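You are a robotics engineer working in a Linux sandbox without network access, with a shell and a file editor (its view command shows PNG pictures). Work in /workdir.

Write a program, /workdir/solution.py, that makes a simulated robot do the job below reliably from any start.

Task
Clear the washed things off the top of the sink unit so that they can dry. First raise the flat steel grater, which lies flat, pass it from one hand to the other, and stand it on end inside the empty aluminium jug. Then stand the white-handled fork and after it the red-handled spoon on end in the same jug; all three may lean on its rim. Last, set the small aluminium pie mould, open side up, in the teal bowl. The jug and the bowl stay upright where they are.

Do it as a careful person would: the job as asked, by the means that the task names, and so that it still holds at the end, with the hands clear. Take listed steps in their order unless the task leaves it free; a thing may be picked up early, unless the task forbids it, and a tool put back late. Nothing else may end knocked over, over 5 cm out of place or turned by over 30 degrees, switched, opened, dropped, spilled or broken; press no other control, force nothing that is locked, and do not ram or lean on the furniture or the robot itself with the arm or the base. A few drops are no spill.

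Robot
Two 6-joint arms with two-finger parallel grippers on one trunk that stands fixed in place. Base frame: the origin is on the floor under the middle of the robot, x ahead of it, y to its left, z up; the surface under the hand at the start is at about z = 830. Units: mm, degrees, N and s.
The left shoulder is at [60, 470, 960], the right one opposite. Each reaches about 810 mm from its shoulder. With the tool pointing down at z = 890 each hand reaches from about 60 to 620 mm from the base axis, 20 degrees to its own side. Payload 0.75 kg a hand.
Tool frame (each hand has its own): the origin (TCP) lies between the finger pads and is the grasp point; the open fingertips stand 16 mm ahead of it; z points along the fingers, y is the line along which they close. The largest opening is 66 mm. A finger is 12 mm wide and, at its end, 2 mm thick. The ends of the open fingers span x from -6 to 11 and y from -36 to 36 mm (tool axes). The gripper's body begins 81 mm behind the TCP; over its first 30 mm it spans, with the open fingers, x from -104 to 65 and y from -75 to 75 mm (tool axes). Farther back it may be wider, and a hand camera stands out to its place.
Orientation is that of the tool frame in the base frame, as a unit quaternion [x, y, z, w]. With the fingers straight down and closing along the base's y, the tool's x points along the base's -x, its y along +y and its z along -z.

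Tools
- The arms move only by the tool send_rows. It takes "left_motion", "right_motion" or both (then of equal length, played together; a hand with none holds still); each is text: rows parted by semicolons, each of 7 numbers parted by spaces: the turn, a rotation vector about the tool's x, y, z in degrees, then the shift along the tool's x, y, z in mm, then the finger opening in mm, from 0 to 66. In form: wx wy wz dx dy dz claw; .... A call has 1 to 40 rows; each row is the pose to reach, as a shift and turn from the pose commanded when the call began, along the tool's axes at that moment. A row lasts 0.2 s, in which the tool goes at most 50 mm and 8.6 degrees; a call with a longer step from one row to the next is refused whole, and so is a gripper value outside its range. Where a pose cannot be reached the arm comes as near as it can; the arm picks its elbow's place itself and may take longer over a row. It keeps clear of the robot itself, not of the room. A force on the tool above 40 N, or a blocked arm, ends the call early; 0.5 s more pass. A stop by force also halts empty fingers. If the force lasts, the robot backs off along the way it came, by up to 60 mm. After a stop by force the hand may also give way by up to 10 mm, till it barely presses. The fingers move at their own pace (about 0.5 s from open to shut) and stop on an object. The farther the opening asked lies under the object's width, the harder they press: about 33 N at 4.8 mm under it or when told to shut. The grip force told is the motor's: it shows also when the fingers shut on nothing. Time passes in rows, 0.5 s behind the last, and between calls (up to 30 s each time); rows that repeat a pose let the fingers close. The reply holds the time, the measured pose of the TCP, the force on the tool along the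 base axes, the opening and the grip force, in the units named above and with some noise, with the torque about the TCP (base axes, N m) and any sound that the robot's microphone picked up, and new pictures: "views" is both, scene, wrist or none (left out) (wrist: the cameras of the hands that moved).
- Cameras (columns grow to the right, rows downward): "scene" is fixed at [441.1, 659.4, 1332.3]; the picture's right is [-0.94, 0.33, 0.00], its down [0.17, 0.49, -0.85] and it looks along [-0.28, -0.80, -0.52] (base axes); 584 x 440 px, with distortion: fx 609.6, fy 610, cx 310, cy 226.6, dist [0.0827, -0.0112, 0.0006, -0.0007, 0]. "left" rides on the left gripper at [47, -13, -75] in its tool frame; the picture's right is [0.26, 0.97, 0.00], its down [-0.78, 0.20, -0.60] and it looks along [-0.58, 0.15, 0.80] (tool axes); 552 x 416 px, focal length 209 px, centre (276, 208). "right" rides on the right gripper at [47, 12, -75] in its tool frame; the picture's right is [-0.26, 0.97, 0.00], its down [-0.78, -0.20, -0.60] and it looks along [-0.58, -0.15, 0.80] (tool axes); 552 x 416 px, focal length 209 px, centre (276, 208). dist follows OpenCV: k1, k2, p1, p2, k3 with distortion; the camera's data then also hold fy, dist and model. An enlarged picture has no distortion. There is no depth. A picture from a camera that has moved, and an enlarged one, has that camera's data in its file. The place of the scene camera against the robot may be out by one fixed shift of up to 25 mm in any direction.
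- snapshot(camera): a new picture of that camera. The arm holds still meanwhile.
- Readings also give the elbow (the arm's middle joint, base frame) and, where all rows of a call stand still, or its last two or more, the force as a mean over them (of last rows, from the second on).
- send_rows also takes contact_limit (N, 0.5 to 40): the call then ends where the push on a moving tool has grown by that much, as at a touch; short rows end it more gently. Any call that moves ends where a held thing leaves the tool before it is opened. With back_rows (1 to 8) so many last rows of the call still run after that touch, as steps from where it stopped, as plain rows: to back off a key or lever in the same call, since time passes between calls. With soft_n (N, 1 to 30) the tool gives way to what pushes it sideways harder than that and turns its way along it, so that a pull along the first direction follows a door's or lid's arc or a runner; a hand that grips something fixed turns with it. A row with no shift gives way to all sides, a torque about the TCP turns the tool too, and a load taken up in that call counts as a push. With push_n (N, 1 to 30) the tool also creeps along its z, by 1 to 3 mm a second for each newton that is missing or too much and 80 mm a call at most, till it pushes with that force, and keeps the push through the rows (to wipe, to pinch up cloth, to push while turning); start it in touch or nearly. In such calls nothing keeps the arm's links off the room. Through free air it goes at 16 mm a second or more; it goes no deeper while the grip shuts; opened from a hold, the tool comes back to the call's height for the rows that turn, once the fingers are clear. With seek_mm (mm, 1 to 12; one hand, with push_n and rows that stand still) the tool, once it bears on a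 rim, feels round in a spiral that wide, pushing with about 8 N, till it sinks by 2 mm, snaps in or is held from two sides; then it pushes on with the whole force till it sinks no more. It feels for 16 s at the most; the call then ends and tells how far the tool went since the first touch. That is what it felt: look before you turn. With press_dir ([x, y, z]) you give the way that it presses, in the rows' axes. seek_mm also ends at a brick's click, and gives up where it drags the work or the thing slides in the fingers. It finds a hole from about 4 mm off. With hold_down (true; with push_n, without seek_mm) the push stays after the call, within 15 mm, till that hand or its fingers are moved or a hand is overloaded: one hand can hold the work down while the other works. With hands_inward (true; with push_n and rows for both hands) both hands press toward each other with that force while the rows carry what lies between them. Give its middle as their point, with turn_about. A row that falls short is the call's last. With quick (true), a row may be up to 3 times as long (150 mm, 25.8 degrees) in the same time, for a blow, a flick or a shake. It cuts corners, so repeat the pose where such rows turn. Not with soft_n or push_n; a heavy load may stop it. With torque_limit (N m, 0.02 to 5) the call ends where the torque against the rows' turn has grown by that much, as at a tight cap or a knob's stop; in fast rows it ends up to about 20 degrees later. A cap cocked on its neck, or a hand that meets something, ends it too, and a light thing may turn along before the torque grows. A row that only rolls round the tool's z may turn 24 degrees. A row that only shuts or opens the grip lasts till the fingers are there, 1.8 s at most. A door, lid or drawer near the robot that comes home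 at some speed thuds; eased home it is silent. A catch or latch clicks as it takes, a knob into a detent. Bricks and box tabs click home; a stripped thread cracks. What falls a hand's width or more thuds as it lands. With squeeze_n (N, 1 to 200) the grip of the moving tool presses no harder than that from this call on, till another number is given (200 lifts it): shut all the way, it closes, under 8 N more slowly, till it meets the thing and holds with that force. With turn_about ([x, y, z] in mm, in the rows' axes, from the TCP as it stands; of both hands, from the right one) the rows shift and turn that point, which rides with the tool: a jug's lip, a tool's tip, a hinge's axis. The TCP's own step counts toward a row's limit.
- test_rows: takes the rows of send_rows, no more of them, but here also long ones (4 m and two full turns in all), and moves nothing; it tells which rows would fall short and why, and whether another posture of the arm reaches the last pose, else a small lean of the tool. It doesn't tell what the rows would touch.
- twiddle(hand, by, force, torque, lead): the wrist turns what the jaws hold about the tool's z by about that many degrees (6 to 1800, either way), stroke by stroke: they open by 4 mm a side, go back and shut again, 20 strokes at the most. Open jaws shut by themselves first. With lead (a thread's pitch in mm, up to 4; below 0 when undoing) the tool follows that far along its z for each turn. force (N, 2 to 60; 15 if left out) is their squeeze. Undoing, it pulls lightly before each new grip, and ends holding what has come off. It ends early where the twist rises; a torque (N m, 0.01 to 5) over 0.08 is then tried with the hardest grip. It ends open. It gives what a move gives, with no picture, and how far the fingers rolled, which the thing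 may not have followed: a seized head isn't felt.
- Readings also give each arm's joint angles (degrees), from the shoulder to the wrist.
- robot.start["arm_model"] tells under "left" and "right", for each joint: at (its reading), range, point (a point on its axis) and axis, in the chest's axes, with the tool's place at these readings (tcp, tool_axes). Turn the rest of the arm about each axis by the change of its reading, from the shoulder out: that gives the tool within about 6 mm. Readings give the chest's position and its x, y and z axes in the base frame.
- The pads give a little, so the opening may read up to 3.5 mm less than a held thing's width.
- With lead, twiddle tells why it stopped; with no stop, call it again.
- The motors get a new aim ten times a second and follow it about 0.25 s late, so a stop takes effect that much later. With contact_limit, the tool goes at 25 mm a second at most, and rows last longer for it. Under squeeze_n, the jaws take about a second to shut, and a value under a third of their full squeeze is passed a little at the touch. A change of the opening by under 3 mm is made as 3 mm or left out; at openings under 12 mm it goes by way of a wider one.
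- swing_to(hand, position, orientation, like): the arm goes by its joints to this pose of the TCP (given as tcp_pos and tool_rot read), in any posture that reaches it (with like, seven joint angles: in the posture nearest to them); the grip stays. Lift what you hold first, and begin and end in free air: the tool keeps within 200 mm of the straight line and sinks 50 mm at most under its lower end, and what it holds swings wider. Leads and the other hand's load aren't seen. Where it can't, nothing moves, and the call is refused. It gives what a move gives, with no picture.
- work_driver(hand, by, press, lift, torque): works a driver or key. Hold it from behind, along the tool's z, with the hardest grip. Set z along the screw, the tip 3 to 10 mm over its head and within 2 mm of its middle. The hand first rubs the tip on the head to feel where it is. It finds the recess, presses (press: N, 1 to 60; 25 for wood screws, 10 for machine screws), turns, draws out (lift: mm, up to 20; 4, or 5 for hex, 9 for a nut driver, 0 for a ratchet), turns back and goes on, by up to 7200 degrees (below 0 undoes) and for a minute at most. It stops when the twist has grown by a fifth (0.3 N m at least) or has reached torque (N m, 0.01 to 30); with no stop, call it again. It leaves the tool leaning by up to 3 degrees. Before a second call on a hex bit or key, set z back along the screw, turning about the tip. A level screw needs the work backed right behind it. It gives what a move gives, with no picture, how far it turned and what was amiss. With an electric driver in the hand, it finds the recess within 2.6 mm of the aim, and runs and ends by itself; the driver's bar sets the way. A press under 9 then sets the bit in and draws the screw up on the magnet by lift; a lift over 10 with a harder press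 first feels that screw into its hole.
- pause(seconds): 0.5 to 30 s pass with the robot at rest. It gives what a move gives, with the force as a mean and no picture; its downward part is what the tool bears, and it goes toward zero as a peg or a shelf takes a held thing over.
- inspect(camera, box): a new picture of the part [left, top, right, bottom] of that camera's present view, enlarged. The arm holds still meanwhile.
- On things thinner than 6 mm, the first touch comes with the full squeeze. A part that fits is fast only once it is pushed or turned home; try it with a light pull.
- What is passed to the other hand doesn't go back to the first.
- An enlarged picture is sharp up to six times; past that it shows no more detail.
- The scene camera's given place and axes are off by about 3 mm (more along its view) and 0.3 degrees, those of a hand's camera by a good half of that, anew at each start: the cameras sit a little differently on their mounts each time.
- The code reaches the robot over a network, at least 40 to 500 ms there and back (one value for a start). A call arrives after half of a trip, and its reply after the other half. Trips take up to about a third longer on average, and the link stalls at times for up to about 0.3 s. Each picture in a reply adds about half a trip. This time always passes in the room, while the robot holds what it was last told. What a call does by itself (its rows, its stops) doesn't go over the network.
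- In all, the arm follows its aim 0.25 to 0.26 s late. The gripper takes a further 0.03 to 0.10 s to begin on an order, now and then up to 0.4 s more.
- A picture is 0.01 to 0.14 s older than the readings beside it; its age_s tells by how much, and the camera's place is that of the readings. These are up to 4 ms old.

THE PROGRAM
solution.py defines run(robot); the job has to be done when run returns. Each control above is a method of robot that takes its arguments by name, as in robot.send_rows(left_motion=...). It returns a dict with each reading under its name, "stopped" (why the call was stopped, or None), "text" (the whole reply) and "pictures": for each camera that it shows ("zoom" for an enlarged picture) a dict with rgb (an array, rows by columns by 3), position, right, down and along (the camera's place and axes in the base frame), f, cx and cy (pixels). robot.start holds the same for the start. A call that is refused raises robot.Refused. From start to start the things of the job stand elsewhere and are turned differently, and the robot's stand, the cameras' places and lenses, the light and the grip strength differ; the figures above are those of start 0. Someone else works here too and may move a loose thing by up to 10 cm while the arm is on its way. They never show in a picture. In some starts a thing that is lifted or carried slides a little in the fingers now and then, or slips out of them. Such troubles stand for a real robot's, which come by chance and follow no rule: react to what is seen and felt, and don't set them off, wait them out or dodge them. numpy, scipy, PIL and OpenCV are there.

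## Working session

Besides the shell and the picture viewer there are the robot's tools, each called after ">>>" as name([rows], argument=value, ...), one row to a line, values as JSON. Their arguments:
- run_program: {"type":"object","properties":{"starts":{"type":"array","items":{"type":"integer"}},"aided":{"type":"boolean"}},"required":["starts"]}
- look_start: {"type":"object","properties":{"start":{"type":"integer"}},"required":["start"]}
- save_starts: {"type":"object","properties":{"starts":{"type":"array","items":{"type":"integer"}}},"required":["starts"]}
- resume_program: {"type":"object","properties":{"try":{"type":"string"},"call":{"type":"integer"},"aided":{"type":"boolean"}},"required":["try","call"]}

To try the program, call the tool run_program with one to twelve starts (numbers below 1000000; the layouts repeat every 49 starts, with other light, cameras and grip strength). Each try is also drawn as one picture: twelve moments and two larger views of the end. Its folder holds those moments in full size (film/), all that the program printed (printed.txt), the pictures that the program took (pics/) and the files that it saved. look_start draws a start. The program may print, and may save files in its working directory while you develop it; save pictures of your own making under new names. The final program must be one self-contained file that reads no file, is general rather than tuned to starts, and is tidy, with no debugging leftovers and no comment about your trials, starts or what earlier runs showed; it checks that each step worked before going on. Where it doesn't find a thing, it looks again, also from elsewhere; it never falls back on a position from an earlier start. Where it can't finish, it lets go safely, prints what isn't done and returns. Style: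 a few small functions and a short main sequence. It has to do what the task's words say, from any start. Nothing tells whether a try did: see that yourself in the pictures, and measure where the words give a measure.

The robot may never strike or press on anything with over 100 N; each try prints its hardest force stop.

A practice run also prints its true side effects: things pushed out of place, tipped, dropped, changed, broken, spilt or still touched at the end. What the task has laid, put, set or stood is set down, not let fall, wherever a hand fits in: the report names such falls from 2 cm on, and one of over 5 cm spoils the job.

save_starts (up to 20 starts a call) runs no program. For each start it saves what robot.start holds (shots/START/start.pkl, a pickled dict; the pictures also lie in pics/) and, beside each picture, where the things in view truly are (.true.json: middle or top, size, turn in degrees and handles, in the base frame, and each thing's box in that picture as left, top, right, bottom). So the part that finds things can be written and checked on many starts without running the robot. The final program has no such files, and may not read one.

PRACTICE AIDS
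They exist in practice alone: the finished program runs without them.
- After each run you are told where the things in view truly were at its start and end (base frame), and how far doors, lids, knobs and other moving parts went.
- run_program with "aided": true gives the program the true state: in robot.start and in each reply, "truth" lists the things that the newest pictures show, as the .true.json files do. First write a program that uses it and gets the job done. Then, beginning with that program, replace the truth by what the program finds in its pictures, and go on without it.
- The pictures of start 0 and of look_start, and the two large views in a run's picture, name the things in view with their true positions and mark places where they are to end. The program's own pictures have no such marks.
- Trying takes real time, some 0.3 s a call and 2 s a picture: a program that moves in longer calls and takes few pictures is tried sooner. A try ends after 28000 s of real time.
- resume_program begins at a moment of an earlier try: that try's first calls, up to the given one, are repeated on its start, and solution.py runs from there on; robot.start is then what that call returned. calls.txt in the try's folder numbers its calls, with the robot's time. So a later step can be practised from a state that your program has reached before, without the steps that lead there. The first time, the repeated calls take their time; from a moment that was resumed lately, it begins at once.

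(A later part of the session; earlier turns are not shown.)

```bash
cd /workdir; cat src/p3_arm.py src/p4_plan.py
```

```text
# ---------------------------------------------------------------- one arm

STICK = np.array([0.13, 0.68, 0.3, 0.1, 0.1, 0.1])      # degrees by which friction holds a joint back
OPEN = 66


class Arm:
    """Moves one arm in true joint angles and makes up for the friction in its joints."""

    def __init__(self, robot, name):
        self.robot, self.name = robot, name
        self.errors = np.zeros(12)      # of the six joint readings and of the camera's mount
        self.lag = np.zeros(6)          # by how much the motors' aim leads the joints
        self.opening = OPEN
        self.held = self.hold = None    # the thing in the hand and its pose in the tool's axes
        self.read(robot.start)
        self.view = View(self, robot.start['pictures'][name])

    def read(self, reply):
        self.readings = np.delete(reply[self.name + '_joint angles'], 2)
        self.gap = reply[self.name + '_finger_gap']

    @property
    def q(self):
        return self.readings + self.errors[:6]

    @property
    def pose(self):
        return tool_pose(self.name, self.q)

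    def look(self):
        self.view = View(self, self.robot.snapshot(camera=self.name)['pictures'][self.name])
        return self.view

    def grips(self, thing):
        return abs(self.gap + 1.5 - thing.width) < 4 + thing.width / 12

    def follow(self, path, opening=None):
        """Runs through a list of joint angles; raises Trouble where the move is stopped or the load is lost."""
        openings = np.linspace(self.opening, self.opening if opening is None else opening, len(path) + 1)[1:]
        for first in range(0, len(path), 40):
            last, rows = self.q, []
            origin = inv(tool_pose(self.name, self.readings + self.lag))
            for q, self.opening in zip(path[first:first + 40], openings[first:]):
                self.lag = np.where(abs(q - last) > 0.04, STICK * np.sign(q - last), self.lag)
                twist = twist_of(origin @ tool_pose(self.name, q - self.errors[:6] + self.lag))
                rows.append(' '.join(f'{v:.2f}' for v in (*twist, self.opening)))
                last = q
            reply = self.robot.send_rows(**{self.name + '_motion': ';'.join(rows)})
            self.read(reply)
            if self.held:
                self.held.pose = self.pose @ self.hold
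            if reply['stopped'] or self.held and not self.grips(self.held):
                raise Trouble(f'{self.name} arm: {reply["stopped"] or "its load slipped"}')

    def sweep(self, joints_at, pace, opening=None):
        """Eases along the way joints_at(0 to 1); pace 1 is the fastest."""
        poses = [tool_pose(self.name, joints_at(t)) for t in np.linspace(0, 1, 25)]
        steps = np.array([twist_of(inv(a) @ b) for a, b in zip(poses, poses[1:])])
        rows = 24 * max(norm(steps[:, :3], axis=1).max() / 5.6, norm(steps[:, 3:], axis=1).max() / 30)
        t = np.linspace(0, 1, int(1.25 * rows / pace) + 5)
        way = np.cumsum(np.minimum(1, 5 * np.minimum(t, 1 - t)))[1:]
        self.follow([joints_at(t) for t in way / way[-1]], opening)

    def swing(self, goal):
        """Turns all joints evenly to the goal angles."""
        start = self.q
        self.sweep(lambda t: start + t * (goal - start), 0.8 if self.held else 1)

    def slide(self, goal, pace=0.3, opening=None):
        """Moves the tool in a straight line to the goal pose, and the fingers evenly to the opening."""
        start = self.pose
        twist = twist_of(inv(start) @ goal)
        way = [joints_for(self.name, start @ pose_of(t * twist)) for t in np.linspace(0, 1, 21)]
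        if min(map(joint_margin, way)) < -8 or abs(np.diff(way, axis=0)).max() > 12:
            raise Trouble(f'the {self.name} arm cannot move straight there')
        self.sweep(lambda t: joints_for(self.name, start @ pose_of(t * twist)), pace, opening)

    def creep(self, goal, via, opening=None):
        """Slides to the goal pose by way of one near it; the last short step makes up for the soft joints."""
        self.slide(via, 0.4, opening)
        note('via', (self.pose - via)[:3, 3])  #dev
        self.slide(goal, 0.2)
        note('at', (self.pose - goal)[:3, 3])  #dev

    def grip(self, opening):
        """Sets the fingers and waits till they have got there."""
        self.opening = opening
        self.follow([self.q] * 5)


# ---------------------------------------------------------------- keeping clear
# Balls are rows of x, y, z and radius. Blocks are upright boxes with round corners:
# rows of their middle's x and y, half length, half width, corner radius, bottom and top.

FINGER = np.array([[-3, 1, 13, 3], [8, 1, 13, 3], [-7, 4, -3, 6], [11, 4, -3, 6], [-12, 8, -21, 9],
                   [15, 8, -21, 9], [-16, 12, -41, 13], [17, 12, -41, 13], [0, 12, -64, 20]])
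GRIPPER = np.array([[x, y, -88, 13] for x in (-13, 13) for y in range(-63, 64, 21)]
                   + [[-82, 0, -105, 28], [-45, 0, -110, 22], [50, -8, -84, 20], [50, 8, -84, 20],
                      [0, 0, -120, 30], [0, 0, -155, 36], [0, 0, -195, 40]])
TABLE = [0, 0, 2000, 2000, 0, 0, TOP]
UNKNOWN = [[600, 0, 400, 900, 0, 0, 950], [700, -350, 225, 450, 0, 0, 1300]]    # before the top has been seen
FIXTURES = np.array([[298, 276, 0, 0, 80, 0, 1075],         # from the white board: the kettle,
                     [255, 158, 0, 0, 30, 0, 1045],         # its handle
                     [195, 256, 10, 0, 16, 0, 880],         # and its switch,
                     [112, -1, 0, 0, 44, 0, 861],           # the tub,
                     [232, -74, 0, 112, 42, 0, 981],        # the jars,
                     [289, -91, 92, 220, 20, 1080, 1260],   # the shelf
                     [302, -391, 145, 130, 20, 0, 1600],    # and the walls
                     [202, -509, 300, 180, 20, 0, 1600],
                     [592, 259, 180, 900, 20, 0, 1600]])
ROUND = {'jug': [[0, 49, 945], [68, 17, 935]], 'bowl': [[0, 64, 881]], 'mould': [[0, 31, 853]]}     # x, radius, top


def moved(T, balls):
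    return np.c_[apply(T, balls[:, :3]), balls[:, 3]]


def bulk(thing):
    """Balls that fill a thing that can be carried, in its own axes."""
    if not thing.ends:
        return np.array([[x, y, 14, 18] for x in (-11, 11) for y in (-11, 11)])
    xs, wide = np.linspace(thing.ends[0] + 7, thing.ends[1] - 7, 14), thing.width / 2 - 6
    tail = thing.tail[:, 0]
    return np.array([[x, side * (wide if x < tail[:, 0].min() else tail[:, 1].max() - 6), 4, 7]
                     for x in xs for side in (-1, 1)])


def arm_balls(hand, q, opening):
    """The fingers, the gripper and the arm at these joint angles."""
    finger, wrist = FINGER + [0, opening / 2, 0, 0], forearm_pose(hand, q)
    elbow, shoulder = apply(wrist, -FOREARM * X), np.array([60, 470 * SIDE[hand], 960])
    links = np.r_[np.linspace(wrist[:3, 3], elbow, 7)[1:], np.linspace(elbow, shoulder, 5)[1:]]
    return np.r_[moved(tool_pose(hand, q), np.r_[finger, finger * [1, -1, 1, 1], GRIPPER]), np.c_[links, [38] * 10]]


class Room:
    """What one arm has to keep clear of as things stand now, but for the things and arms to skip."""

    def __init__(self, scene, arm, skip=()):
        self.arm, other, board = arm, scene.other(arm), scene.board.pose
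        blocks = [TABLE] + list(UNKNOWN if board is None else FIXTURES + np.r_[board[:2, 3], [0] * 5])
        balls = [np.zeros((1, 4))] + [arm_balls(other.name, other.q, other.gap)] * (other not in skip)
        for thing in scene.things:
            if thing.pose is None or thing.lost or thing in skip or thing is arm.held or thing is scene.board:
                continue
            if thing.ends:
                balls.append(moved(thing.pose, bulk(thing)))
            else:
                blocks += [[*apply(thing.pose, x * X)[:2], 0, 0, r, 0, top] for x, r, top in ROUND[thing.name]]
        self.blocks, self.balls = np.array(blocks, float), np.concatenate(balls)
        self.walls = np.where(self.blocks[:, 4] == ROUND['jug'][0][1], 6, np.inf)       # only the jug is hollow
        self.load = moved(arm.hold, bulk(arm.held)) if arm.held else np.zeros((0, 4))

    def gaps(self, balls):
        """The gaps between each of these balls and each obstacle."""
        b = self.blocks
        flat = norm(np.maximum(abs(balls[:, None, :2] - b[:, :2]) - b[:, 2:4], 0), axis=2) - b[:, 4]
        tall = np.maximum(b[:, 5] - balls[:, 2:3], balls[:, 2:3] - b[:, 6])
        flat = np.maximum(flat, -flat - self.walls)
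        flat[:, 0] = -99
        to_blocks = np.where((flat > 0) & (tall > 0), np.hypot(flat, tall), np.maximum(flat, tall))
        return np.c_[to_blocks, cdist(balls[:, :3], self.balls[:, :3]) - self.balls[:, 3]] - balls[:, 3:]

    def cost(self, poses, opening=OPEN):
        """How awkward these tool poses are for being near obstacles or the joints' limits; inf if out of the question."""
        joints = [joints_for(self.arm.name, pose) for pose in poses]
        if min(map(joint_margin, joints)) < 0 or abs(np.diff(joints, axis=0)).max(initial=0) > 60:
            return np.inf
        total = 0
        for q in joints:
            gaps = self.gaps(arm_balls(self.arm.name, q, opening))
            gaps[:2 * len(FINGER), 0] += 20         # the fingertips may touch the top
            if gaps.min() < -3:
                return np.inf
            strain = np.r_[15 - np.minimum(q - JOINT_LOW, JOINT_HIGH - q), 48 - q[2]] / 8
            total += np.sum(np.maximum(np.r_[strain, (22 - gaps.min(1)) / 12, (9 - gaps.min()) / 2], 0) ** 2)
        return total

    def route(self, goal):
        """Joint angles through which the arm and its load get to the goal angles."""
        arm, start = self.arm, self.arm.q

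        def gaps(q):
            return self.gaps(np.r_[arm_balls(arm.name, q, arm.gap), moved(tool_pose(arm.name, q), self.load)])

        def free(a, b):
            return all((gaps(q) > least).all() for q in np.linspace(a, b, int(norm((b - a) * SWAY) / 18) + 3))

        least = np.minimum(np.minimum(gaps(start), gaps(goal)), 28) - 3
        if free(start, goal):
            return [goal]
        random = np.random.default_rng(0)
        stops = (start + random.random((150, 1)) * (goal - start) + random.normal(size=(150, 6)) * [12, 12, 18, 25, 25, 30])
        stops = sorted(np.clip(stops, JOINT_LOW, JOINT_HIGH), key=lambda q: norm((q - start) * SWAY) + norm((q - goal) * SWAY))
        firsts, lasts = [], []
        for stop in stops:
            first, last = free(start, stop), free(stop, goal)
            if first and last:
                return [stop, goal]
            firsts, lasts = firsts + [stop] * first, lasts + [stop] * last
        for first, last in itertools.product(firsts[:12], lasts[:12]):
            if free(first, last):
                return [first, last, goal]
        raise Trouble(f'the {arm.name} arm finds no free way')


SWAY = np.array([9, 9, 7, 5, 5, 3])     # mm that the hand or its load moves for a degree of each joint


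def cheapest(options, what):
    """The best of pairs of a cost and an option."""
    cost, option = min(options, key=lambda pair: pair[0], default=(np.inf, None))
    note('cheapest', what, cost)    #dev
    if cost == np.inf:
        raise Trouble(f'there is no room to {what}')
    return option


# ---------------------------------------------------------------- choosing poses

HOVER = shift(z=-95)            # from a grasp to where the hand looks before it
BACK = shift(z=-60)             # from a grasp to where the open hand is clear
LIFT = shift(z=50)
RISE = shift(z=138)             # from standing in the jug to hanging over it
SECTOR = {'grater': 0, 'fork': 130, 'spoon': -130}      # the side of the jug toward which each thing leans


def spread(thing):
    """The opening at which the fingers go round a thing."""
    return min(thing.width + 28, OPEN)


def grasp_at(x, tilt, roll, height=None):
    """A tool pose in a thing's axes that closes along y; without a height the fingertips touch the top."""
    T = turn(1, tilt) @ DOWN @ turn(2, roll)
    return shift(x, 0, -1 - apply(T, [[-6, 0, 16], [11, 0, 16]])[:, 2].min() if height is None else height) @ T


def tipped(thing, lean):
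    """Tips a long thing on to one of its long edges, as a hand that leans sideways does."""
    return shift(z=thing.width / 2 * abs(np.sin(np.radians(lean)))) @ turn(0, lean)


def end_grasps(thing, height=None):
    """Grasps near an end of a long thing, by which it can be lowered to the bottom of the jug."""
    places = {'grater': [57], 'fork': [-52, -36, 62], 'spoon': [-44, -28, 50]}[thing.name]
    return [grasp_at(x, np.sign(x) * tilt, roll, height) for x in places for tilt in (-10, 5, 20, 35) for roll in (0, 180)]


def stands(room, jug, thing, grasp):
    """Pairs of a cost and a pose in which a thing held by this grasp can be stood in the jug."""
    upper = int(grasp[0, 3] > 0)
    upright = turn(1, 90 - 180 * upper) @ shift(-thing.ends[1 - upper], 0, -4)
    for aside, facing in itertools.product(range(-40, 41, 20), (0, 180)):
        pose = (shift(*jug.pose[:2, 3], TOP + 4) @ turn(2, SECTOR[thing.name] + aside) @ shift(22 - thing.width / 5)
                @ turn(1, 6) @ turn(2, facing) @ upright)
        tool = pose @ grasp
        yield (aside / 25) ** 2 + room.cost([RISE @ tool, tool, tool @ BACK], thing.width + 14), pose


FAR_FACE = shift(z=10) @ turn(0, 180)       # of the grater


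def meetings(scene, giver, grasp):
    """Pairs of a cost and a pose in which the grater, held by this grasp, can be passed on."""
    taker, grater = scene.other(giver), scene.grater
    giving, taking = (Room(scene, arm, [grater, scene.other(arm)]) for arm in (giver, taker))
    for x, y, z, aside in itertools.product((20, 70), (250, 330, 400), (1000, 1050), (-40, -20, 0, 20, 40)):
        pose = shift(*scene.board.pose[:2, 3] + [x, y], z) @ turn(2, aside - 90 * SIDE[giver.name]) @ turn(1, -90)
        cost = giving.cost([pose @ grasp, pose @ grasp @ HOVER])
        if cost < np.inf and giving.gaps(moved(pose, bulk(grater))).min() > 25:
            takes = [pose @ FAR_FACE @ grasp_at(57, 35, roll, 5) for roll in (0, 180)]
            yield cost + (z - 1000) / 100 + min(taking.cost([take @ HOVER, take]) for take in takes), pose


def plan_pick(scene, arms, thing, grasps, sequel):
    """The best arm, grasp and way of tipping for a lying thing; sequel gives the options that follow a grasp."""
    leans = {'grater': (0, -5, 5), 'mould': (0,)}.get(thing.name, (0, -8, 8, -16, 16))
    picks = []
    for arm in arms:
        room = Room(scene, arm, [thing])
        for grasp in grasps:
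            tools = [thing.pose @ tipped(thing, lean) @ grasp for lean in leans]
            costs = [room.cost([tool @ HOVER, tool, LIFT @ tool], spread(thing)) + 3 * (lean / max(*leans, 1)) ** 2
                     for lean, tool in zip(leans, tools)]
            picks.append((min(costs), (arm, grasp, tipped(thing, leans[np.argmin(costs)]))))
    options = [(np.inf, None)]
    for cost, (arm, grasp, tip) in sorted(picks, key=lambda pick: pick[0]):
        if cost < min(total for total, _ in options):
            options.append((cost + min((cost for cost, _ in sequel(arm, grasp)), default=np.inf), (arm, grasp, tip)))
    return cheapest(options, f'take the {thing.name}')


def outlooks(scene, arm, targets, tilt, distance, seen_from=()):
    """Pairs of a cost and a tool pose whose camera sees the target points from about this tilt, and from a new side."""
    room, q, view, middle = Room(scene, arm), arm.q, arm.view, np.mean(targets, 0)
    for aside, lean, spin, far in itertools.product(range(0, 360, 30), (-15, 0, 15), range(0, 360, 45), (1, 1.25)):
        eye = shift(*middle) @ turn(2, aside) @ turn(1, tilt + lean) @ DOWN @ turn(2, spin) @ shift(z=-distance * far)
        pose = eye @ turn(1, 14) @ shift(*-view.mount[:3, 3])
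        cost = room.cost([pose]) if pose[0, 3] > 120 else np.inf
        if cost < np.inf:
            lines = np.linspace(eye[:3, 3], targets, 9)[1:-2].reshape(-1, 3)
            hidden = room.gaps(np.c_[lines, np.full(len(lines), 8)]).min(1).reshape(6, -1).min(0) < 0
            shown = sample(view.free, view.pixels(apply(inv(pose @ view.mount), targets))) * ~hidden
            cost += 20 * (1 - shown.mean()) + (lean / 15) ** 2 + 3 * (far - 1)
            cost += sum(max(200 - norm(eye[:3, 3] - place), 0) / 20 for place in seen_from)
            yield cost + norm((joints_for(arm.name, pose) - q) * SWAY) / 400, (arm, pose)
```

```bash
cd /workdir; cat src/p5_task.py; cat dev/rec.py
```

```text
# ---------------------------------------------------------------- looking

PARK = np.array([20.0, -25, 105, 0, 100, 20])
SURVEY = {'left': [(81, 20, 64, -44, 100, -123), (63, 19, 58, -25, 99, -65), (66, 31, 31, 5, 96, 65),
                   (46, 26, 48, 40, 84, 112), (58, 30, 36, -4, 81, 149)],
          'right': [(83, -2, 106, -52, 73, -123), (50, 12, 67, -40, 108, -71), (53, 22, 55, 24, 95, 112),
                    (33, -6, 109, 45, 39, 127), (26, -19, 107, 25, 61, 115)]}


class Scene:
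    """The two arms and what is known of the things."""

    def __init__(self, robot):
        self.arms, self.things = [Arm(robot, name) for name in SIDE], make_things()
        self.board, self.jug, self.bowl, self.grater, self.fork, self.spoon, self.mould = self.things

    def other(self, arm):
        return self.arms[arm is self.arms[0]]

    def travel(self, arm, goal):
        if abs(arm.q - goal).max() > 4:
            for q in Room(self, arm).route(goal):
                arm.swing(q)

    def reach(self, arm, pose):
        self.travel(arm, joints_for(arm.name, pose))


def survey(scene):
    views = []
    for arm in scene.arms:
        scene.travel(arm, PARK)
    for arm in scene.arms:
        for q in SURVEY[arm.name]:
            arm.swing(np.array(q))
            views.append(arm.look())
        arm.swing(PARK)
    interpret(scene.arms, scene.things[:-1], views)
    scene.mould.pose = search(views, scene.mould)
    note('errors', scene.arms[0].errors, scene.arms[1].errors)   #dev
    for thing in scene.things: compare(thing)   #dev


def confirm(view, thing):
    """Corrects a lying thing's pose where the view shows it about there; else the thing counts as lost."""
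    seen = sight(view, thing, thing.pose)
    note('confirm', thing.name, seen.quality * 10, seen.pinned * 10, (seen.pose - thing.pose)[:3, 3])  #dev
    thing.lost = seen.quality < 0.65 or seen.pinned < 0.4
    if not thing.lost:
        thing.pose = level(seen.pose)
    compare(thing)  #dev
    return not thing.lost


def find(scene, thing):
    """Looks for a lost thing from above: first round about its last place, then all over the top."""
    views, sweep = [], [np.r_[scene.board.pose[:2, 3] + [60, y], TOP] for y in (350, 120, -110)]
    last = np.mean(sweep, 0) if thing.pose is None else np.r_[thing.pose[:2, 3], TOP]
    for middle in [last, last, last] + sweep:
        targets = middle + 130 * np.array([X, -X, Y, -Y, 0 * X])
        eyes = [view.camera()[:3, 3] for view in views]
        arm, pose = cheapest([option for arm in scene.arms if not arm.held
                              for option in outlooks(scene, arm, targets, 15, 260, eyes)], 'look round')
        scene.reach(arm, pose)
        views.append(arm.look())
        guess = search(views, thing)
        seen = max((sight(view, thing, guess) for view in views), key=lambda seen: seen.quality + seen.whole)
        note('find', thing.name, seen.quality * 10, seen.whole * 10, seen.pose[:3, 3])  #dev
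        if seen.quality > 0.7 and seen.whole > 0.4:
            thing.pose, thing.lost = level(seen.pose), False
            orient(thing, views)
            compare(thing)  #dev
            return
    raise Trouble(f'the {thing.name} is nowhere to be seen')


# ---------------------------------------------------------------- handling

def close_on(arm, thing, grasp):
    arm.grip(0)
    note('gap', thing.name, arm.gap)  #dev
    if not arm.grips(thing):
        raise Trouble(f'the {arm.name} hand missed the {thing.name}')
    arm.held, arm.hold = thing, inv(grasp)


def release(arm):
    """Lets go and draws the hand back."""
    width, arm.held = arm.held.width, None
    arm.grip(min(width + 14, OPEN))
    arm.slide(arm.pose @ BACK)
    arm.grip(OPEN)


def pick(scene, thing, arms, grasps, sequel):
    """Takes a lying thing and lifts it; returns the arm that holds it."""
    if thing.lost:
        find(scene, thing)
    for arm in scene.arms:
        if arm not in arms:
            scene.travel(arm, PARK)
    arm, grasp, tip = plan_pick(scene, arms, thing, grasps, sequel)
    note('pick', arm.name, twist_of(grasp), twist_of(tip))  #dev
    scene.travel(scene.other(arm), PARK)
    scene.reach(arm, thing.pose @ tip @ grasp @ HOVER)
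    beside = np.eye(4) if thing.ends else shift(*np.r_[grasp[:2, 0], 0] * 22 * np.sign(grasp[2, 0] + 1e-6))
    for distance in (28, 0):
        if not confirm(arm.look(), thing):
            raise Trouble(f'the {thing.name} is not where it was seen')
        if distance:
            arm.slide(thing.pose @ beside @ tip @ grasp @ shift(z=-distance), 0.4, spread(thing))
    goal = thing.pose @ tip @ grasp
    if thing.ends:
        sink = (spread(thing) - thing.width) / 2 * abs(tip[2, 1])       # as leaning fingers close
        touch = shift(z=sink - 2.5) @ goal
        arm.slide(touch, 0.2)
        note('touch', (arm.pose - touch)[:3, 3])  #dev
        arm.slide(shift(z=max((arm.pose - touch)[2, 3], 0) - sink) @ arm.pose, opening=thing.width + 3)
    else:
        arm.slide(thing.pose @ beside @ grasp, 0.2)
        arm.slide(goal, 0.2)
    close_on(arm, thing, grasp)
    arm.slide(LIFT @ goal)
    arm.look(); compare(thing, arm)  #dev
    return arm


def pass_on(scene, giver):
    """Passes the grater to the other hand."""
    taker, grater = scene.other(giver), scene.grater
    pose = cheapest(meetings(scene, giver, inv(giver.hold)), 'pass the grater')
    scene.reach(giver, pose @ inv(giver.hold))
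    giver.look(); compare(grater, giver)  #dev
    room = Room(scene, taker, [grater])
    grasp = cheapest([(room.cost([grater.pose @ grasp @ HOVER, grater.pose @ grasp]) + min(c for c, _ in jug_sequel(scene, grater)(taker, grasp)), grasp)
                      for grasp in FAR_FACE @ end_grasps(grater, 5)], 'take the grater over')
    scene.reach(taker, grater.pose @ grasp @ HOVER)
    taker.look(); compare(grater, giver)  #dev
    taker.creep(grater.pose @ grasp, grater.pose @ grasp @ shift(z=-28))
    close_on(taker, grater, grasp)
    release(giver)
    taker.look(); compare(grater, taker)  #dev
    scene.travel(giver, PARK)
    return taker


def jug_sequel(scene, thing):
    return lambda arm, grasp: stands(Room(scene, arm, [thing, scene.other(arm)]), scene.jug, thing, grasp)


def stand(scene, arm):
    """Stands the thing that the arm holds in the jug."""
    thing, watcher = arm.held, scene.other(arm)
    if scene.jug.lost:
        find(scene, scene.jug)
    pose = cheapest(jug_sequel(scene, thing)(arm, inv(arm.hold)), f'stand the {thing.name} in the jug')
    scene.reach(arm, RISE @ pose @ inv(arm.hold))
    targets = np.r_[apply(scene.jug.pose, scene.jug.body[:36:9, 0]), moved(thing.pose, bulk(thing))[::6, :3]]
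    scene.reach(*cheapest(outlooks(scene, watcher, targets, 55, 210), 'watch'))
    if not confirm(watcher.look(), scene.jug):
        raise Trouble('the jug is not where it was seen')
    compare(thing, arm)  #dev
    arm.look()  #dev
    goal = pose @ inv(arm.hold)
    arm.creep(shift(z=-1.5) @ goal, shift(z=20) @ goal)
    watcher.look(); compare(thing, arm)  #dev
    release(arm)
    watcher.look(); arm.look(); compare(thing)  #dev


def nests(scene, arm, grasp):
    """Pairs of a cost and a pose in which the mould, held by this grasp, can be set in the bowl."""
    room = Room(scene, arm, [scene.mould, scene.bowl, scene.other(arm)])
    for angle in range(0, 360, 20):
        pose = shift(*scene.bowl.pose[:2, 3], TOP + 4) @ turn(2, angle)
        yield room.cost([shift(z=70) @ pose @ grasp, pose @ grasp, pose @ grasp @ BACK]), pose


def holder(scene, thing):
    return next((arm for arm in scene.arms if arm.held is thing), None)


def nest_mould(scene):
    grasps = [turn(2, angle) @ grasp_at(0, tilt, 0, 26) for angle in range(0, 360, 20) for tilt in (-15, 0, 15)]
    arm = holder(scene, scene.mould) or pick(scene, scene.mould, scene.arms[1:], grasps, lambda arm, grasp: nests(scene, arm, grasp))
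    if scene.bowl.lost:
        find(scene, scene.bowl)
    goal = cheapest(nests(scene, arm, inv(arm.hold)), 'set the mould in the bowl') @ inv(arm.hold)
    scene.reach(arm, shift(z=70) @ goal)
    confirm(arm.look(), scene.bowl); compare(scene.mould, arm)  #dev
    arm.creep(goal, shift(z=20) @ goal)
    arm.look(); compare(scene.mould, arm)  #dev
    release(arm)
    arm.look(); compare(scene.mould)  #dev


def stand_grater(scene):
    grater, (left, right) = scene.grater, scene.arms
    if not holder(scene, grater):
        grasps = [grasp_at(*how) for how in itertools.product((-48, -35, -15, 5), (-15, 0, 10, 20, 30), (0, 180))]
        pick(scene, grater, [left], grasps, lambda arm, grasp: meetings(scene, arm, grasp))
    if left.held:
        pass_on(scene, left)
    stand(scene, right)


def stand_utensil(scene, thing):
    stand(scene, holder(scene, thing) or pick(scene, thing, scene.arms, end_grasps(thing), jug_sequel(scene, thing)))


def recover(scene):
    """Frees the hands that hold nothing, after a step has gone wrong."""
    for arm in scene.arms:
        if arm.held and not arm.grips(arm.held):
            arm.held.lost, arm.held = True, None
        if not arm.held and arm.opening < OPEN:
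            arm.grip(max(arm.gap + 14, 26) if arm.gap < 50 else OPEN)
            arm.slide(arm.pose @ BACK)
            arm.grip(OPEN)


def run(robot):
    scene = Scene(robot)
    survey(scene)
    for step in (stand_grater, lambda scene: stand_utensil(scene, scene.fork), lambda scene: stand_utensil(scene, scene.spoon), nest_mould):
        for _ in range(4):
            try:
                step(scene)
                break
            except Trouble as trouble:
                note('TROUBLE', trouble)
                scene.arms[0].look(); scene.arms[1].look(); [compare(t) for t in scene.things[1:]]  #dev
                recover(scene)
        else:
            return print('gave up')
    for arm in scene.arms:
        scene.travel(arm, PARK)


import pickle as _pickle, signal as _signal, time as _time
_TRUTH = {}
_NAMES = {'flat grater': 'grater', 'fork': 'fork', 'spoon': 'spoon', 'pie mould': 'mould', 'bowl': 'bowl', 'aluminium jug': 'jug'}
def _keep(r):
    for t in r.get('truth') or []:
        if t['name'] in _NAMES: _TRUTH[_NAMES[t['name']]] = dict(t, call=_LOG.n)
class _Rec:
    def __init__(s, robot):
        s._r = robot; s.start = robot.start; s.Refused = robot.Refused; s.f = open('log.pkl', 'wb'); s.n = 0
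        _pickle.dump(('start', {}, dict(robot.start)), s.f); _keep(robot.start)
    def __getattr__(s, k):
        def call(**a):
            r = getattr(s._r, k)(**a); s.n += 1; _LOG.n = s.n; _keep(r); _LOG.t = r.get('t', _LOG.t)
            if r.get('stopped'): note('STOPPED', r['stopped'])
            _pickle.dump((k, a, dict(r)), s.f); s.f.flush(); return r
        return call
class _LOG:
    f = None; n = 0; t = 0; states = None; scene = None
def note(*a):
    if _LOG.f is None: _LOG.f = open('log.txt', 'w', buffering=1)
    print('[%d t%.0f]' % (_LOG.n, _LOG.t), *[np.round(v, 1).tolist() if isinstance(v, (np.ndarray, np.floating, float)) else v for v in a], file=_LOG.f)
def truth_pose(name):
    return shift(*_TRUTH[name]['centre'][:2], TOP)
def compare(thing, arm=None):
    t = _TRUTH.get(thing.name)
    if t is None or thing.pose is None: return note('  ?', thing.name, None if thing.pose is None else thing.pose[:3, 3])
    mid = {'jug': [18, 0, 58], 'bowl': [0, 0, 25], 'mould': [0, 0, 12]}.get(thing.name) or [sum(thing.ends) / 2, 0, 4]
    note('  true', thing.name, 'age', _LOG.n - t['call'], t['centre'], 'yaw', t['yaw'], 'tilt', t['tilt'], 'z', t['foot_top_z'], 'est-true', apply(thing.pose, mid) - t['centre'])
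_Scene = Scene
class Scene(_Scene):
    def __init__(s, robot):
        _Scene.__init__(s, robot); _LOG.scene = s
_look = Arm.look
def _look_and_keep(arm):
    view = _look(arm); s = _LOG.scene
    if _LOG.states is None: _LOG.states = open('states.pkl', 'wb')
    _pickle.dump(dict(call=_LOG.n, arm=arm.name, things={t.name: t.pose for t in s.things},
                      arms={a.name: dict(errors=a.errors, readings=a.readings, gap=a.gap, held=a.held and a.held.name, hold=a.hold) for a in s.arms}), _LOG.states)
    _LOG.states.flush(); return view
Arm.look = _look_and_keep
_run = run
def run(robot):
    def _late(*a):
        raise SystemExit('watchdog')
    _signal.signal(_signal.SIGALRM, _late)
    _signal.alarm(WATCHDOG)
    return _run(_Rec(robot))
```

View /workdir/start0/pics/000_scene.png

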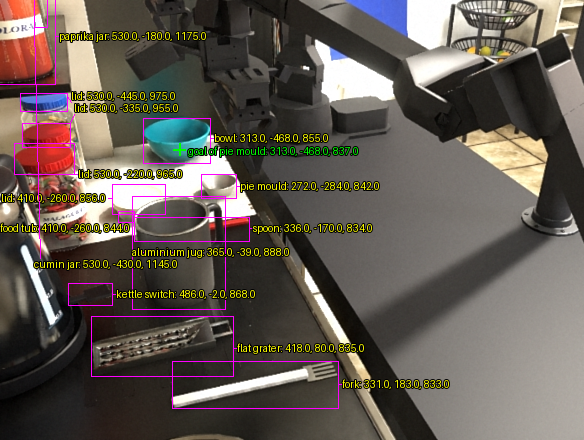

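```bash
cd /workdir; ls runs; ls runs/012_start3 runs/012_start3/film; cat runs/012_start3/log.txt | cut -c1-200 | head -120; nproc; cat dev/show.py dev/states.py dev/lib.py dev/mock.py dev/mock2.py
```

```text
002_start1
004_start0
005_start0
006_start0
006_start2
006_start6
007_start0
007_start2
007_start6
008_start2
009_start0
009_start1
009_start10
009_start11
009_start2
009_start3
009_start4
009_start5
009_start6
009_start7
009_start8
009_start9
010_start0
011_start0
011_start1
011_start2
011_start3
012_start10
012_start3
012_start4
012_start5
012_start6
012_start7
012_start8
012_start9
runs/012_start3:
calls.txt
film
film.png
log.pkl
log.txt
pics
printed.txt
solution.py
states.pkl

runs/012_start3/film:
00_0s.png
01_24s.png
02_46s.png
03_73s.png
04_114s.png
05_146s.png
06_178s.png
07_214s.png
08_259s.png
09_313s.png
10_370s.png
11_417s.png
[27 t89] errors [-0.2, -0.2, -0.1, -1.0, 0.7, 3.0, -0.1, 0.1, 0.1, 0.0, 1.8, -2.7] [-0.3, -0.2, 0.1, 1.4, -0.9, -3.0, -0.1, 0.3, 0.2, 0.6, 1.9, -0.7]
[27 t89]   ? board [351.9, -257.6, 830.0]
[27 t89]   true jug age 1 [390.0, -39.0, 888.0] yaw 18.0 tilt 0 z [830.0, 945.0] est-true [1.8, 3.0, 0.0]
[27 t89]   true bowl age 0 [396.0, -421.0, 855.0] yaw -21.0 tilt 0 z [830.0, 881.0] est-true [3.8, 1.7, 0.0]
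[27 t89]   true grater age 0 [468.0, 80.0, 835.0] yaw -90.0 tilt 90 z [830.0, 840.0] est-true [2.4, 4.1, -1.0]
[27 t89]   true fork age 0 [420.0, 182.0, 833.0] yaw -176.0 tilt 0 z [830.0, 837.0] est-true [0.3, 4.2, 1.0]
[27 t89]   true spoon age 0 [386.0, -170.0, 834.0] yaw 0.0 tilt 0 z [830.0, 837.0] est-true [7.5, 2.0, 0.0]
[27 t89]   true mould age 0 [342.0, -249.0, 842.0] yaw -143.0 tilt 0 z [830.0, 853.0] est-true [3.0, -1.0, 0.0]
[27 t89] cheapest take the grater 0.1
[27 t89] pick left [-0.0, -170.0, -0.0, -15.0, 0.0, 15.8] [0.0, 0.0, 0.0, 0.0, 0.0, 0.0]
[30 t116] confirm grater 8.3 10.0 [-1.2, 1.0, 1.9]
[30 t116]   true grater age 0 [468.0, 80.0, 835.0] yaw -90.0 tilt 90 z [830.0, 840.0] est-true [1.2, 5.2, -1.0]
[32 t119] confirm grater 7.4 9.0 [-0.1, 0.3, 0.5]
[32 t119]   true grater age 0 [468.0, 80.0, 835.0] yaw -90.0 tilt 90 z [830.0, 840.0] est-true [1.1, 5.6, -1.0]
[33 t122] touch [0.4, -0.7, 5.0]
[35 t125] gap grater 47.0
[37 t128]   true grater age 0 [463.0, 85.0, 861.0] yaw -90.0 tilt 88 z [853.0, 869.0] est-true [3.1, 4.1, 4.0]
[37 t128] cheapest pass the grater 0.0
[40 t138]   true grater age 0 [372.0, 71.0, 1019.0] yaw -20.0 tilt 0 z [937.0, 1101.0] est-true [2.5, 6.3, 0.9]
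[40 t138] cheapest take the grater over 17.9
[42 t146]   true grater age 0 [371.0, 71.0, 1017.0] yaw -20.0 tilt 0 z [935.0, 1099.0] est-true [3.5, 6.3, 2.9]
[43 t149] via [0.4, 0.2, 0.1]
[44 t151] at [-0.1, -0.8, -0.1]
[45 t153] gap grater 44.8
[49 t159]   true grater age 0 [370.0, 72.0, 1017.0] yaw -20.0 tilt 0 z [934.0, 1099.0] est-true [4.5, 5.3, 2.9]
[51 t169] cheapest stand the grater in the jug 17.9
[54 t191] cheapest watch 1.9
[56 t196] confirm jug 8.1 9.0 [1.9, -1.4, 0.1]
[56 t196]   true jug age 0 [390.0, -39.0, 888.0] yaw 18.0 tilt 0 z [830.0, 945.0] est-true [4.3, -6.4, 0.0]
[56 t196]   true grater age 0 [389.0, -42.0, 1057.0] yaw -90.0 tilt 6 z [975.0, 1140.0] est-true [6.3, 1.9, 4.1]
[58 t200] via [0.0, 0.1, -1.2]
[59 t203] at [0.6, 0.1, 4.9]
[60 t203]   true grater age 0 [389.0, -43.0, 916.0] yaw -91.0 tilt 7 z [834.0, 999.0] est-true [7.5, 1.9, 3.4]
[65 t210]   true grater age 0 [396.0, -42.0, 915.0] yaw -87.0 tilt 12 z [834.0, 996.0] est-true [0.5, 0.9, 4.4]
[65 t210] cheapest take the fork 0.8
[65 t210] pick left [0.0, 175.0, 0.0, -52.0, 0.0, 15.9] [0.0, 0.0, 0.0, 0.0, 0.0, 0.0]
[69 t229] confirm fork 7.7 10.0 [-2.7, 0.1, 0.5]
[69 t229]   true fork age 0 [420.0, 182.0, 833.0] yaw -176.0 tilt 0 z [830.0, 837.0] est-true [-2.4, 4.3, 1.0]
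[71 t232] confirm fork 7.7 10.0 [-1.3, -0.1, -0.3]
[71 t232]   true fork age 0 [420.0, 182.0, 833.0] yaw -176.0 tilt 0 z [830.0, 837.0] est-true [-3.7, 4.2, 1.0]
[72 t235] touch [2.3, -0.7, 5.1]
[74 t238] gap fork 11.1
[76 t241]   true fork age 0 [417.0, 184.0, 870.0] yaw -176.0 tilt 1 z [866.0, 875.0] est-true [-3.6, 2.4, 4.0]
[76 t241] cheapest stand the fork in the jug 0.6
[77 t245] STOPPED stopped in row 13 (left hand): the held thing left the tool; the commanded pose is now the measured one
[77 t245] TROUBLE left arm: stopped in row 13 (left hand): the held thing left the tool; the commanded pose is now the measured one
[79 t245]   true jug age 0 [390.0, -39.0, 888.0] yaw 18.0 tilt 0 z [830.0, 945.0] est-true [4.3, -6.4, 0.0]
[79 t245]   true bowl age 0 [396.0, -421.0, 855.0] yaw -21.0 tilt 0 z [830.0, 881.0] est-true [3.8, 1.7, 0.0]
[79 t245]   true grater age 0 [396.0, -42.0, 915.0] yaw -87.0 tilt 12 z [834.0, 996.0] est-true [0.5, 0.9, 4.4]
[79 t245]   true fork age 0 [428.0, 180.0, 833.0] yaw 178.0 tilt 0 z [830.0, 837.0] est-true [-21.9, -7.1, 84.7]
[79 t245]   true spoon age 0 [386.0, -170.0, 834.0] yaw 0.0 tilt 0 z [830.0, 837.0] est-true [7.5, 2.0, 0.0]
[79 t245]   true mould age 0 [342.0, -249.0, 842.0] yaw -143.0 tilt 0 z [830.0, 853.0] est-true [3.0, -1.0, 0.0]
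[82 t253] cheapest look round 4.2
[84 t256] find fork 9.8 10.0 [444.5, 185.1, 828.3]
[84 t256]   true fork age 0 [428.0, 180.0, 833.0] yaw 178.0 tilt 0 z [830.0, 837.0] est-true [-0.0, 5.6, 1.0]
[84 t256] cheapest take the fork 0.8
[84 t256] pick left [0.0, 175.0, 0.0, -52.0, 0.0, 15.9] [0.0, 0.0, 0.0, 0.0, 0.0, 0.0]
[86 t259] confirm fork 8.5 10.0 [-1.8, -0.5, 1.4]
[86 t259]   true fork age 0 [428.0, 180.0, 833.0] yaw 178.0 tilt 0 z [830.0, 837.0] est-true [-1.8, 5.1, 1.0]
[88 t262] confirm fork 8.4 10.0 [-1.6, -0.1, -1.4]
[88 t262]   true fork age 0 [428.0, 180.0, 833.0] yaw 178.0 tilt 0 z [830.0, 837.0] est-true [-3.4, 5.0, 1.0]
[89 t265] touch [0.8, -0.1, 5.1]
[91 t268] gap fork 11.1
[93 t271]   true fork age 0 [428.0, 183.0, 868.0] yaw 177.0 tilt 1 z [863.0, 873.0] est-true [-5.1, 4.2, 4.4]
[93 t271] cheapest stand the fork in the jug 0.6
[95 t282] cheapest watch 1.8
[97 t288] confirm jug 9.6 9.7 [-1.4, 1.2, 0.1]
[97 t288]   true jug age 0 [390.0, -39.0, 888.0] yaw 18.0 tilt 0 z [830.0, 945.0] est-true [3.2, -2.5, 0.0]
[97 t288]   true fork age 0 [353.0, -30.0, 1074.0] yaw -31.0 tilt 97 z [981.0, 1166.0] est-true [-1.5, 3.2, -2.1]
[99 t293] via [2.8, 1.3, -0.1]
[100 t295] at [-1.6, -1.2, -0.9]
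[101 t295]   true fork age 0 [350.0, -33.0, 929.0] yaw -31.0 tilt 96 z [836.0, 1021.0] est-true [-0.3, 3.9, -5.3]
[106 t303]   true fork age 0 [345.0, -28.0, 923.0] yaw -27.0 tilt 107 z [833.0, 1012.0] est-true [4.7, -1.1, 0.7]
[106 t303] cheapest take the spoon 0.7
[106 t303] pick right [0.0, 160.0, 0.0, -44.0, 0.0, 17.8] [0.0, 0.0, 0.0, 0.0, 0.0, 0.0]
[110 t323] confirm spoon 10.0 10.0 [0.9, -0.4, -0.7]
[110 t323]   true spoon age 0 [386.0, -170.0, 834.0] yaw 0.0 tilt 0 z [830.0, 837.0] est-true [8.4, 1.6, 0.0]
[112 t327] confirm spoon 10.0 10.0 [0.7, 0.1, -1.1]
[112 t327]   true spoon age 0 [386.0, -170.0, 834.0] yaw 0.0 tilt 0 z [830.0, 837.0] est-true [9.0, 1.8, 0.0]
[113 t330] touch [-2.0, -0.1, 2.9]
[115 t333] gap spoon 11.1
[117 t336]   true spoon age 0 [387.0, -172.0, 877.0] yaw 0.0 tilt 0 z [873.0, 881.0] est-true [7.2, 2.2, 0.4]
[117 t336] cheapest stand the spoon in the jug 0.6
[120 t351] cheapest watch 1.4
[122 t356] confirm jug 8.2 8.2 [0.2, -1.2, 0.0]
[122 t356]   true jug age 0 [390.0, -39.0, 888.0] yaw 18.0 tilt 0 z [830.0, 945.0] est-true [-1.3, -15.8, 0.0]
[122 t356]   true spoon age 0 [365.0, -67.0, 1072.0] yaw 73.0 tilt 100 z [986.0, 1158.0] est-true [0.3, -2.0, -11.8]
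[124 t360] via [0.4, 1.6, 4.9]
[125 t362] at [-0.7, 0.5, -0.9]
[126 t362]   true spoon age 0 [365.0, -65.0, 929.0] yaw 73.0 tilt 100 z [844.0, 1015.0] est-true [-0.5, -2.9, -7.8]
[131 t370]   true spoon age 0 [360.0, -73.0, 918.0] yaw 72.0 tilt 105 z [834.0, 1002.0] est-true [4.5, 5.1, 3.2]
[132 t375] cheapest take the mould 0.0
[132 t375] pick right [0.0, 165.0, 0.0, 0.0, 0.0, 26.0] [0.0, 0.0, 0.0, 0.0, 0.0, 0.0]
[134 t383] confirm mould 10.0 10.0 [-0.6, 2.3, 0.8]
[134 t383]   true mould age 0 [342.0, -249.0, 842.0] yaw -143.0 tilt 0 z [830.0, 853.0] est-true [2.4, 1.3, 0.0]
[136 t386] confirm mould 10.0 9.2 [0.2, 0.1, 0.7]
[136 t386]   true mould age 0 [342.0, -249.0, 842.0] yaw -143.0 tilt 0 z [830.0, 853.0] est-true [2.6, 1.3, 0.0]
[139 t393] gap mould 58.6
[141 t395]   true mould age 0 [339.0, -250.0, 890.0] yaw -143.0 tilt 0 z [879.0, 902.0] est-true [2.3, 2.0, -0.3]
[141 t395] cheapest set the mould in the bowl 0.0
[144 t401] confirm bowl 6.5 3.8 [-0.9, 0.1, -0.7]
[144 t401]   true bowl age 0 [396.0, -421.0, 855.0] yaw -21.0 tilt 0 z [830.0, 881.0] est-true [3.8, 1.7, 0.0]
[144 t401]   true mould age 0 [399.0, -419.0, 918.0] yaw -146.0 tilt 1 z [906.0, 931.0] est-true [3.1, 2.1, 0.2]
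[145 t404] via [-0.9, -2.9, 0.2]
[146 t406] at [-0.1, 1.2, 0.4]
[147 t406]   true mould age 0 [397.0, -420.0, 847.0] yaw -146.0 tilt 0 z [835.0, 858.0] est-true [2.7, 1.9, -0.6]
[151 t413]   true mould age 0 [396.0, -419.0, 846.0] yaw -146.0 tilt 0 z [834.0, 857.0] est-true [3.7, 0.9, 0.4]
2
"""show.py run:call:thing ... -> v/m.png with the sighting's edges (green good, red shown but bad)"""
import sys; sys.path.insert(0,'/workdir/dev')
from states import *
def overlay(v,S,k=1.15):
    im=cv2.resize(v.rgb[...,::-1],None,fx=k,fy=k,interpolation=cv2.INTER_CUBIC)
    for s in S:
        draw(im,v,s.thing.body,s.pose,(255,200,0),k)
        for r,g,sh in zip(s.rays,s.good,s.shown):
            if sh: cv2.circle(im,tuple(np.int32(((v.pixels(r*100)+.5)*k-.5)*16).tolist()),28,(0,255,0) if g else (0,0,255),-1,cv2.LINE_AA,4)
    return im
def grid(ims,n=3):
    while len(ims)%n: ims.append(ims[0]*0)
    cv2.imwrite('/workdir/v/m.png',np.vstack([np.hstack(ims[i:i+n]) for i in range(0,len(ims),n)]))
if __name__=='__main__':
    ims=[]; C={}
    for a in sys.argv[1:]:
        run,call,name=a.split(':'); C.setdefault(run,None); C[run]=C[run] or looks('/workdir/runs/'+run)
        s=[s for s in C[run] if s['call']==int(call)][0]; T={t.name:t for t in make_things()}
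        S=[sight(s['view'],T[name],s['things'][name])] if name else []
        im=overlay(s['view'],S); cv2.putText(im,a+(' q%.2f p%.2f w%.2f'%(S[0].quality,S[0].pinned,S[0].whole) if S else ''),(5,15),0,.5,(0,255,255)); ims.append(im)
    grid(ims)
"""views with program state and truth for a full run"""
import sys; sys.path.insert(0,'/workdir/dev')
from lib import *
NAMES = {'flat grater': 'grater', 'fork': 'fork', 'spoon': 'spoon', 'pie mould': 'mould', 'bowl': 'bowl', 'aluminium jug': 'jug'}
def looks(run):
    L=load(run); S=load(run+'/states.pkl'); out=[]
    for s in S:
        m,a,r=L[s['call']]; arms={}
        for h,d in s['arms'].items():
            A=arms[h]=FakeArm(h); A.__dict__.update(d); A.q=A.readings+A.errors[:6]; A.pose=tool_pose(h,A.q)
        s['A']=arms; s['view']=View(arms[s['arm']],r['pictures'][s['arm']]); s['truth']={NAMES[t['name']]:t for t in r.get('truth') or [] if t['name'] in NAMES}; out.append(s)
    return out
import sys,os; sys.path.insert(0,'/workdir/dev')
from util import *
np.set_printoptions(linewidth=200,suppress=True,precision=1)
for _p in sorted(glob.glob('/workdir/src/p*.py')): exec(compile(open(_p).read(),_p,'exec'))
def note(*a): pass
class FakeArm:
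    def __init__(s,name): s.name=name; s.errors=np.zeros(12); s.opening=s.gap=66
def views_of(run):
    V,L=survey_views(run); arms={h:FakeArm(h) for h in SIDE}; out=[]
    for h,q,p in V: arms[h].readings=q; out.append(View(arms[h],p))
    return arms,out,L
OFF={'grater':-11.3,'fork':-16.25,'spoon':-21.25}
def true_pose(L,name):
    x,y,a=L[name]
    if name=='grater': a+=180
    return shift(x,y,TOP)@turn(2,a)@shift(OFF.get(name,0))
def draw(im,view,shape,pose,col,k=1):
    rel=inv(view.camera())@pose; p,_=outline(shape,inv(rel)[:3,3])
    for u in view.pixels(apply(rel,p)): cv2.circle(im,tuple(np.int32(((u+.5)*k-.5)*16).tolist()),12,col,-1,cv2.LINE_AA,4)
import sys,pickle,numpy as np,runpy,os
sys.path.insert(0,'/workdir/dev')
from kin import *
class Mock:
    class Refused(Exception): pass
    def __init__(s,n=0):
        s.start=pickle.load(open(f'/workdir/shots/{n}/start.pkl','rb')); s.start['truth']=[t for c in ('scene','left','right') for t in __import__('json').load(open(f'/workdir/shots/{n}/pics/000_{c}.true.json'))['things']]; s.r=dict(s.start); s.n=0
        s.C={h:pose(Rot.from_quat(s.r[h+'_tool_rot']).as_matrix(),s.r[h+'_tcp_pos']) for h in SIDE}
    def send_rows(s,**k):
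        s.n+=1
        for h in SIDE:
            if not k.get(h+'_motion'): continue
            C=s.C[h]; prev=C; q=np.array(s.r[h+'_joint angles'])[[0,1,3,4,5,6]]
            rows=k[h+'_motion'].split(';'); assert len(rows)<=40
            for row in rows:
                v=np.array(row.split(),float); T=C@pose(Rot.from_rotvec(v[:3],degrees=True).as_matrix(),v[3:6])
                assert np.linalg.norm(T[:3,3]-prev[:3,3])<=50 and np.degrees(Rot.from_matrix(prev[:3,:3].T@T[:3,:3]).magnitude())<=8.6 and 0<=v[6]<=66
                prev=T; qs=ik(h,T,q)
                if not qs: print('MOCK unreachable',h,T[:3,3])
                else:
                    if np.abs(qs[0]-q).max()>30: print('MOCK jump',h,q.round(),qs[0].round())
                    q=qs[0]
            s.C[h]=T; s.r[h+'_tcp_pos']=T[:3,3].round(1).tolist(); s.r[h+'_tool_rot']=Rot.from_matrix(T[:3,:3]).as_quat().tolist()
            s.r[h+'_joint angles']=np.insert(q,2,0).round(1).tolist(); s.r[h+'_finger_gap']=v[6]
        return dict(s.r)
    def snapshot(s,camera): return {'pictures':s.r['pictures'],'stopped':None}
    def inspect(s,camera,box): return {'pictures':{'zoom':s.r['pictures'][camera]},'stopped':None}
    def pause(s,seconds): return dict(s.r)
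if __name__=='__main__':
    os.makedirs('/tmp/mock',exist_ok=True); os.chdir('/tmp/mock'); m=Mock(int(sys.argv[1]) if len(sys.argv)>1 else 0)
    runpy.run_path('/workdir/solution.py')['run'](m); print('mock calls',m.n)
"""dry run with true layout instead of vision: checks planning/motion code paths"""
import sys,os,time; sys.path.insert(0,'/workdir/dev')
from mock import *
from layouts import layout
os.makedirs('/tmp/mock',exist_ok=True); os.chdir('/tmp/mock')
for n in map(int,sys.argv[1:]):
    g={}; exec(compile(open('/workdir/solution.py').read(),'solution.py','exec'),g); m=Mock(n); L=layout(n)
    if 'jug' not in L: L['jug']={5:np.array([336,-106,16.]),9:np.array([378,-88,-131.])}[n]
    L['board']=np.array([L['grater'][0]-120,L['grater'][1]-339,0]); OFF={'grater':-11.3,'fork':-16.25,'spoon':-21.25}
    def interp(arms,things,views):
        for t in things:
            x,y,a=L[t.name]; t.pose=g['shift'](x,y,830)@g['turn'](2,a+180*(t.name=='grater'))@g['shift'](OFF.get(t.name,0))
    g['interpret']=interp; g['search']=lambda *a,**k:g['shift'](*L['mould'][:2],830); g['confirm']=lambda v,t:True; g['Arm'].grips=lambda s,t:True
    t0=time.time()
    try: g['run'](m)
    except g['Trouble'] as e: print('TROUBLE',e)
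    print(n,'calls',m.n,'%.0fs'%(time.time()-t0),flush=True)
```

```bash
cd /workdir; cp -r src src_v3; python3 dev/show.py 012_start3:56: 012_start3:60: 012_start3:64: 012_start3:65: 012_start3:97: 012_start3:105: 012_start3:106: 012_start3:122: 012_start3:130:; echo done
```

```text
done
```

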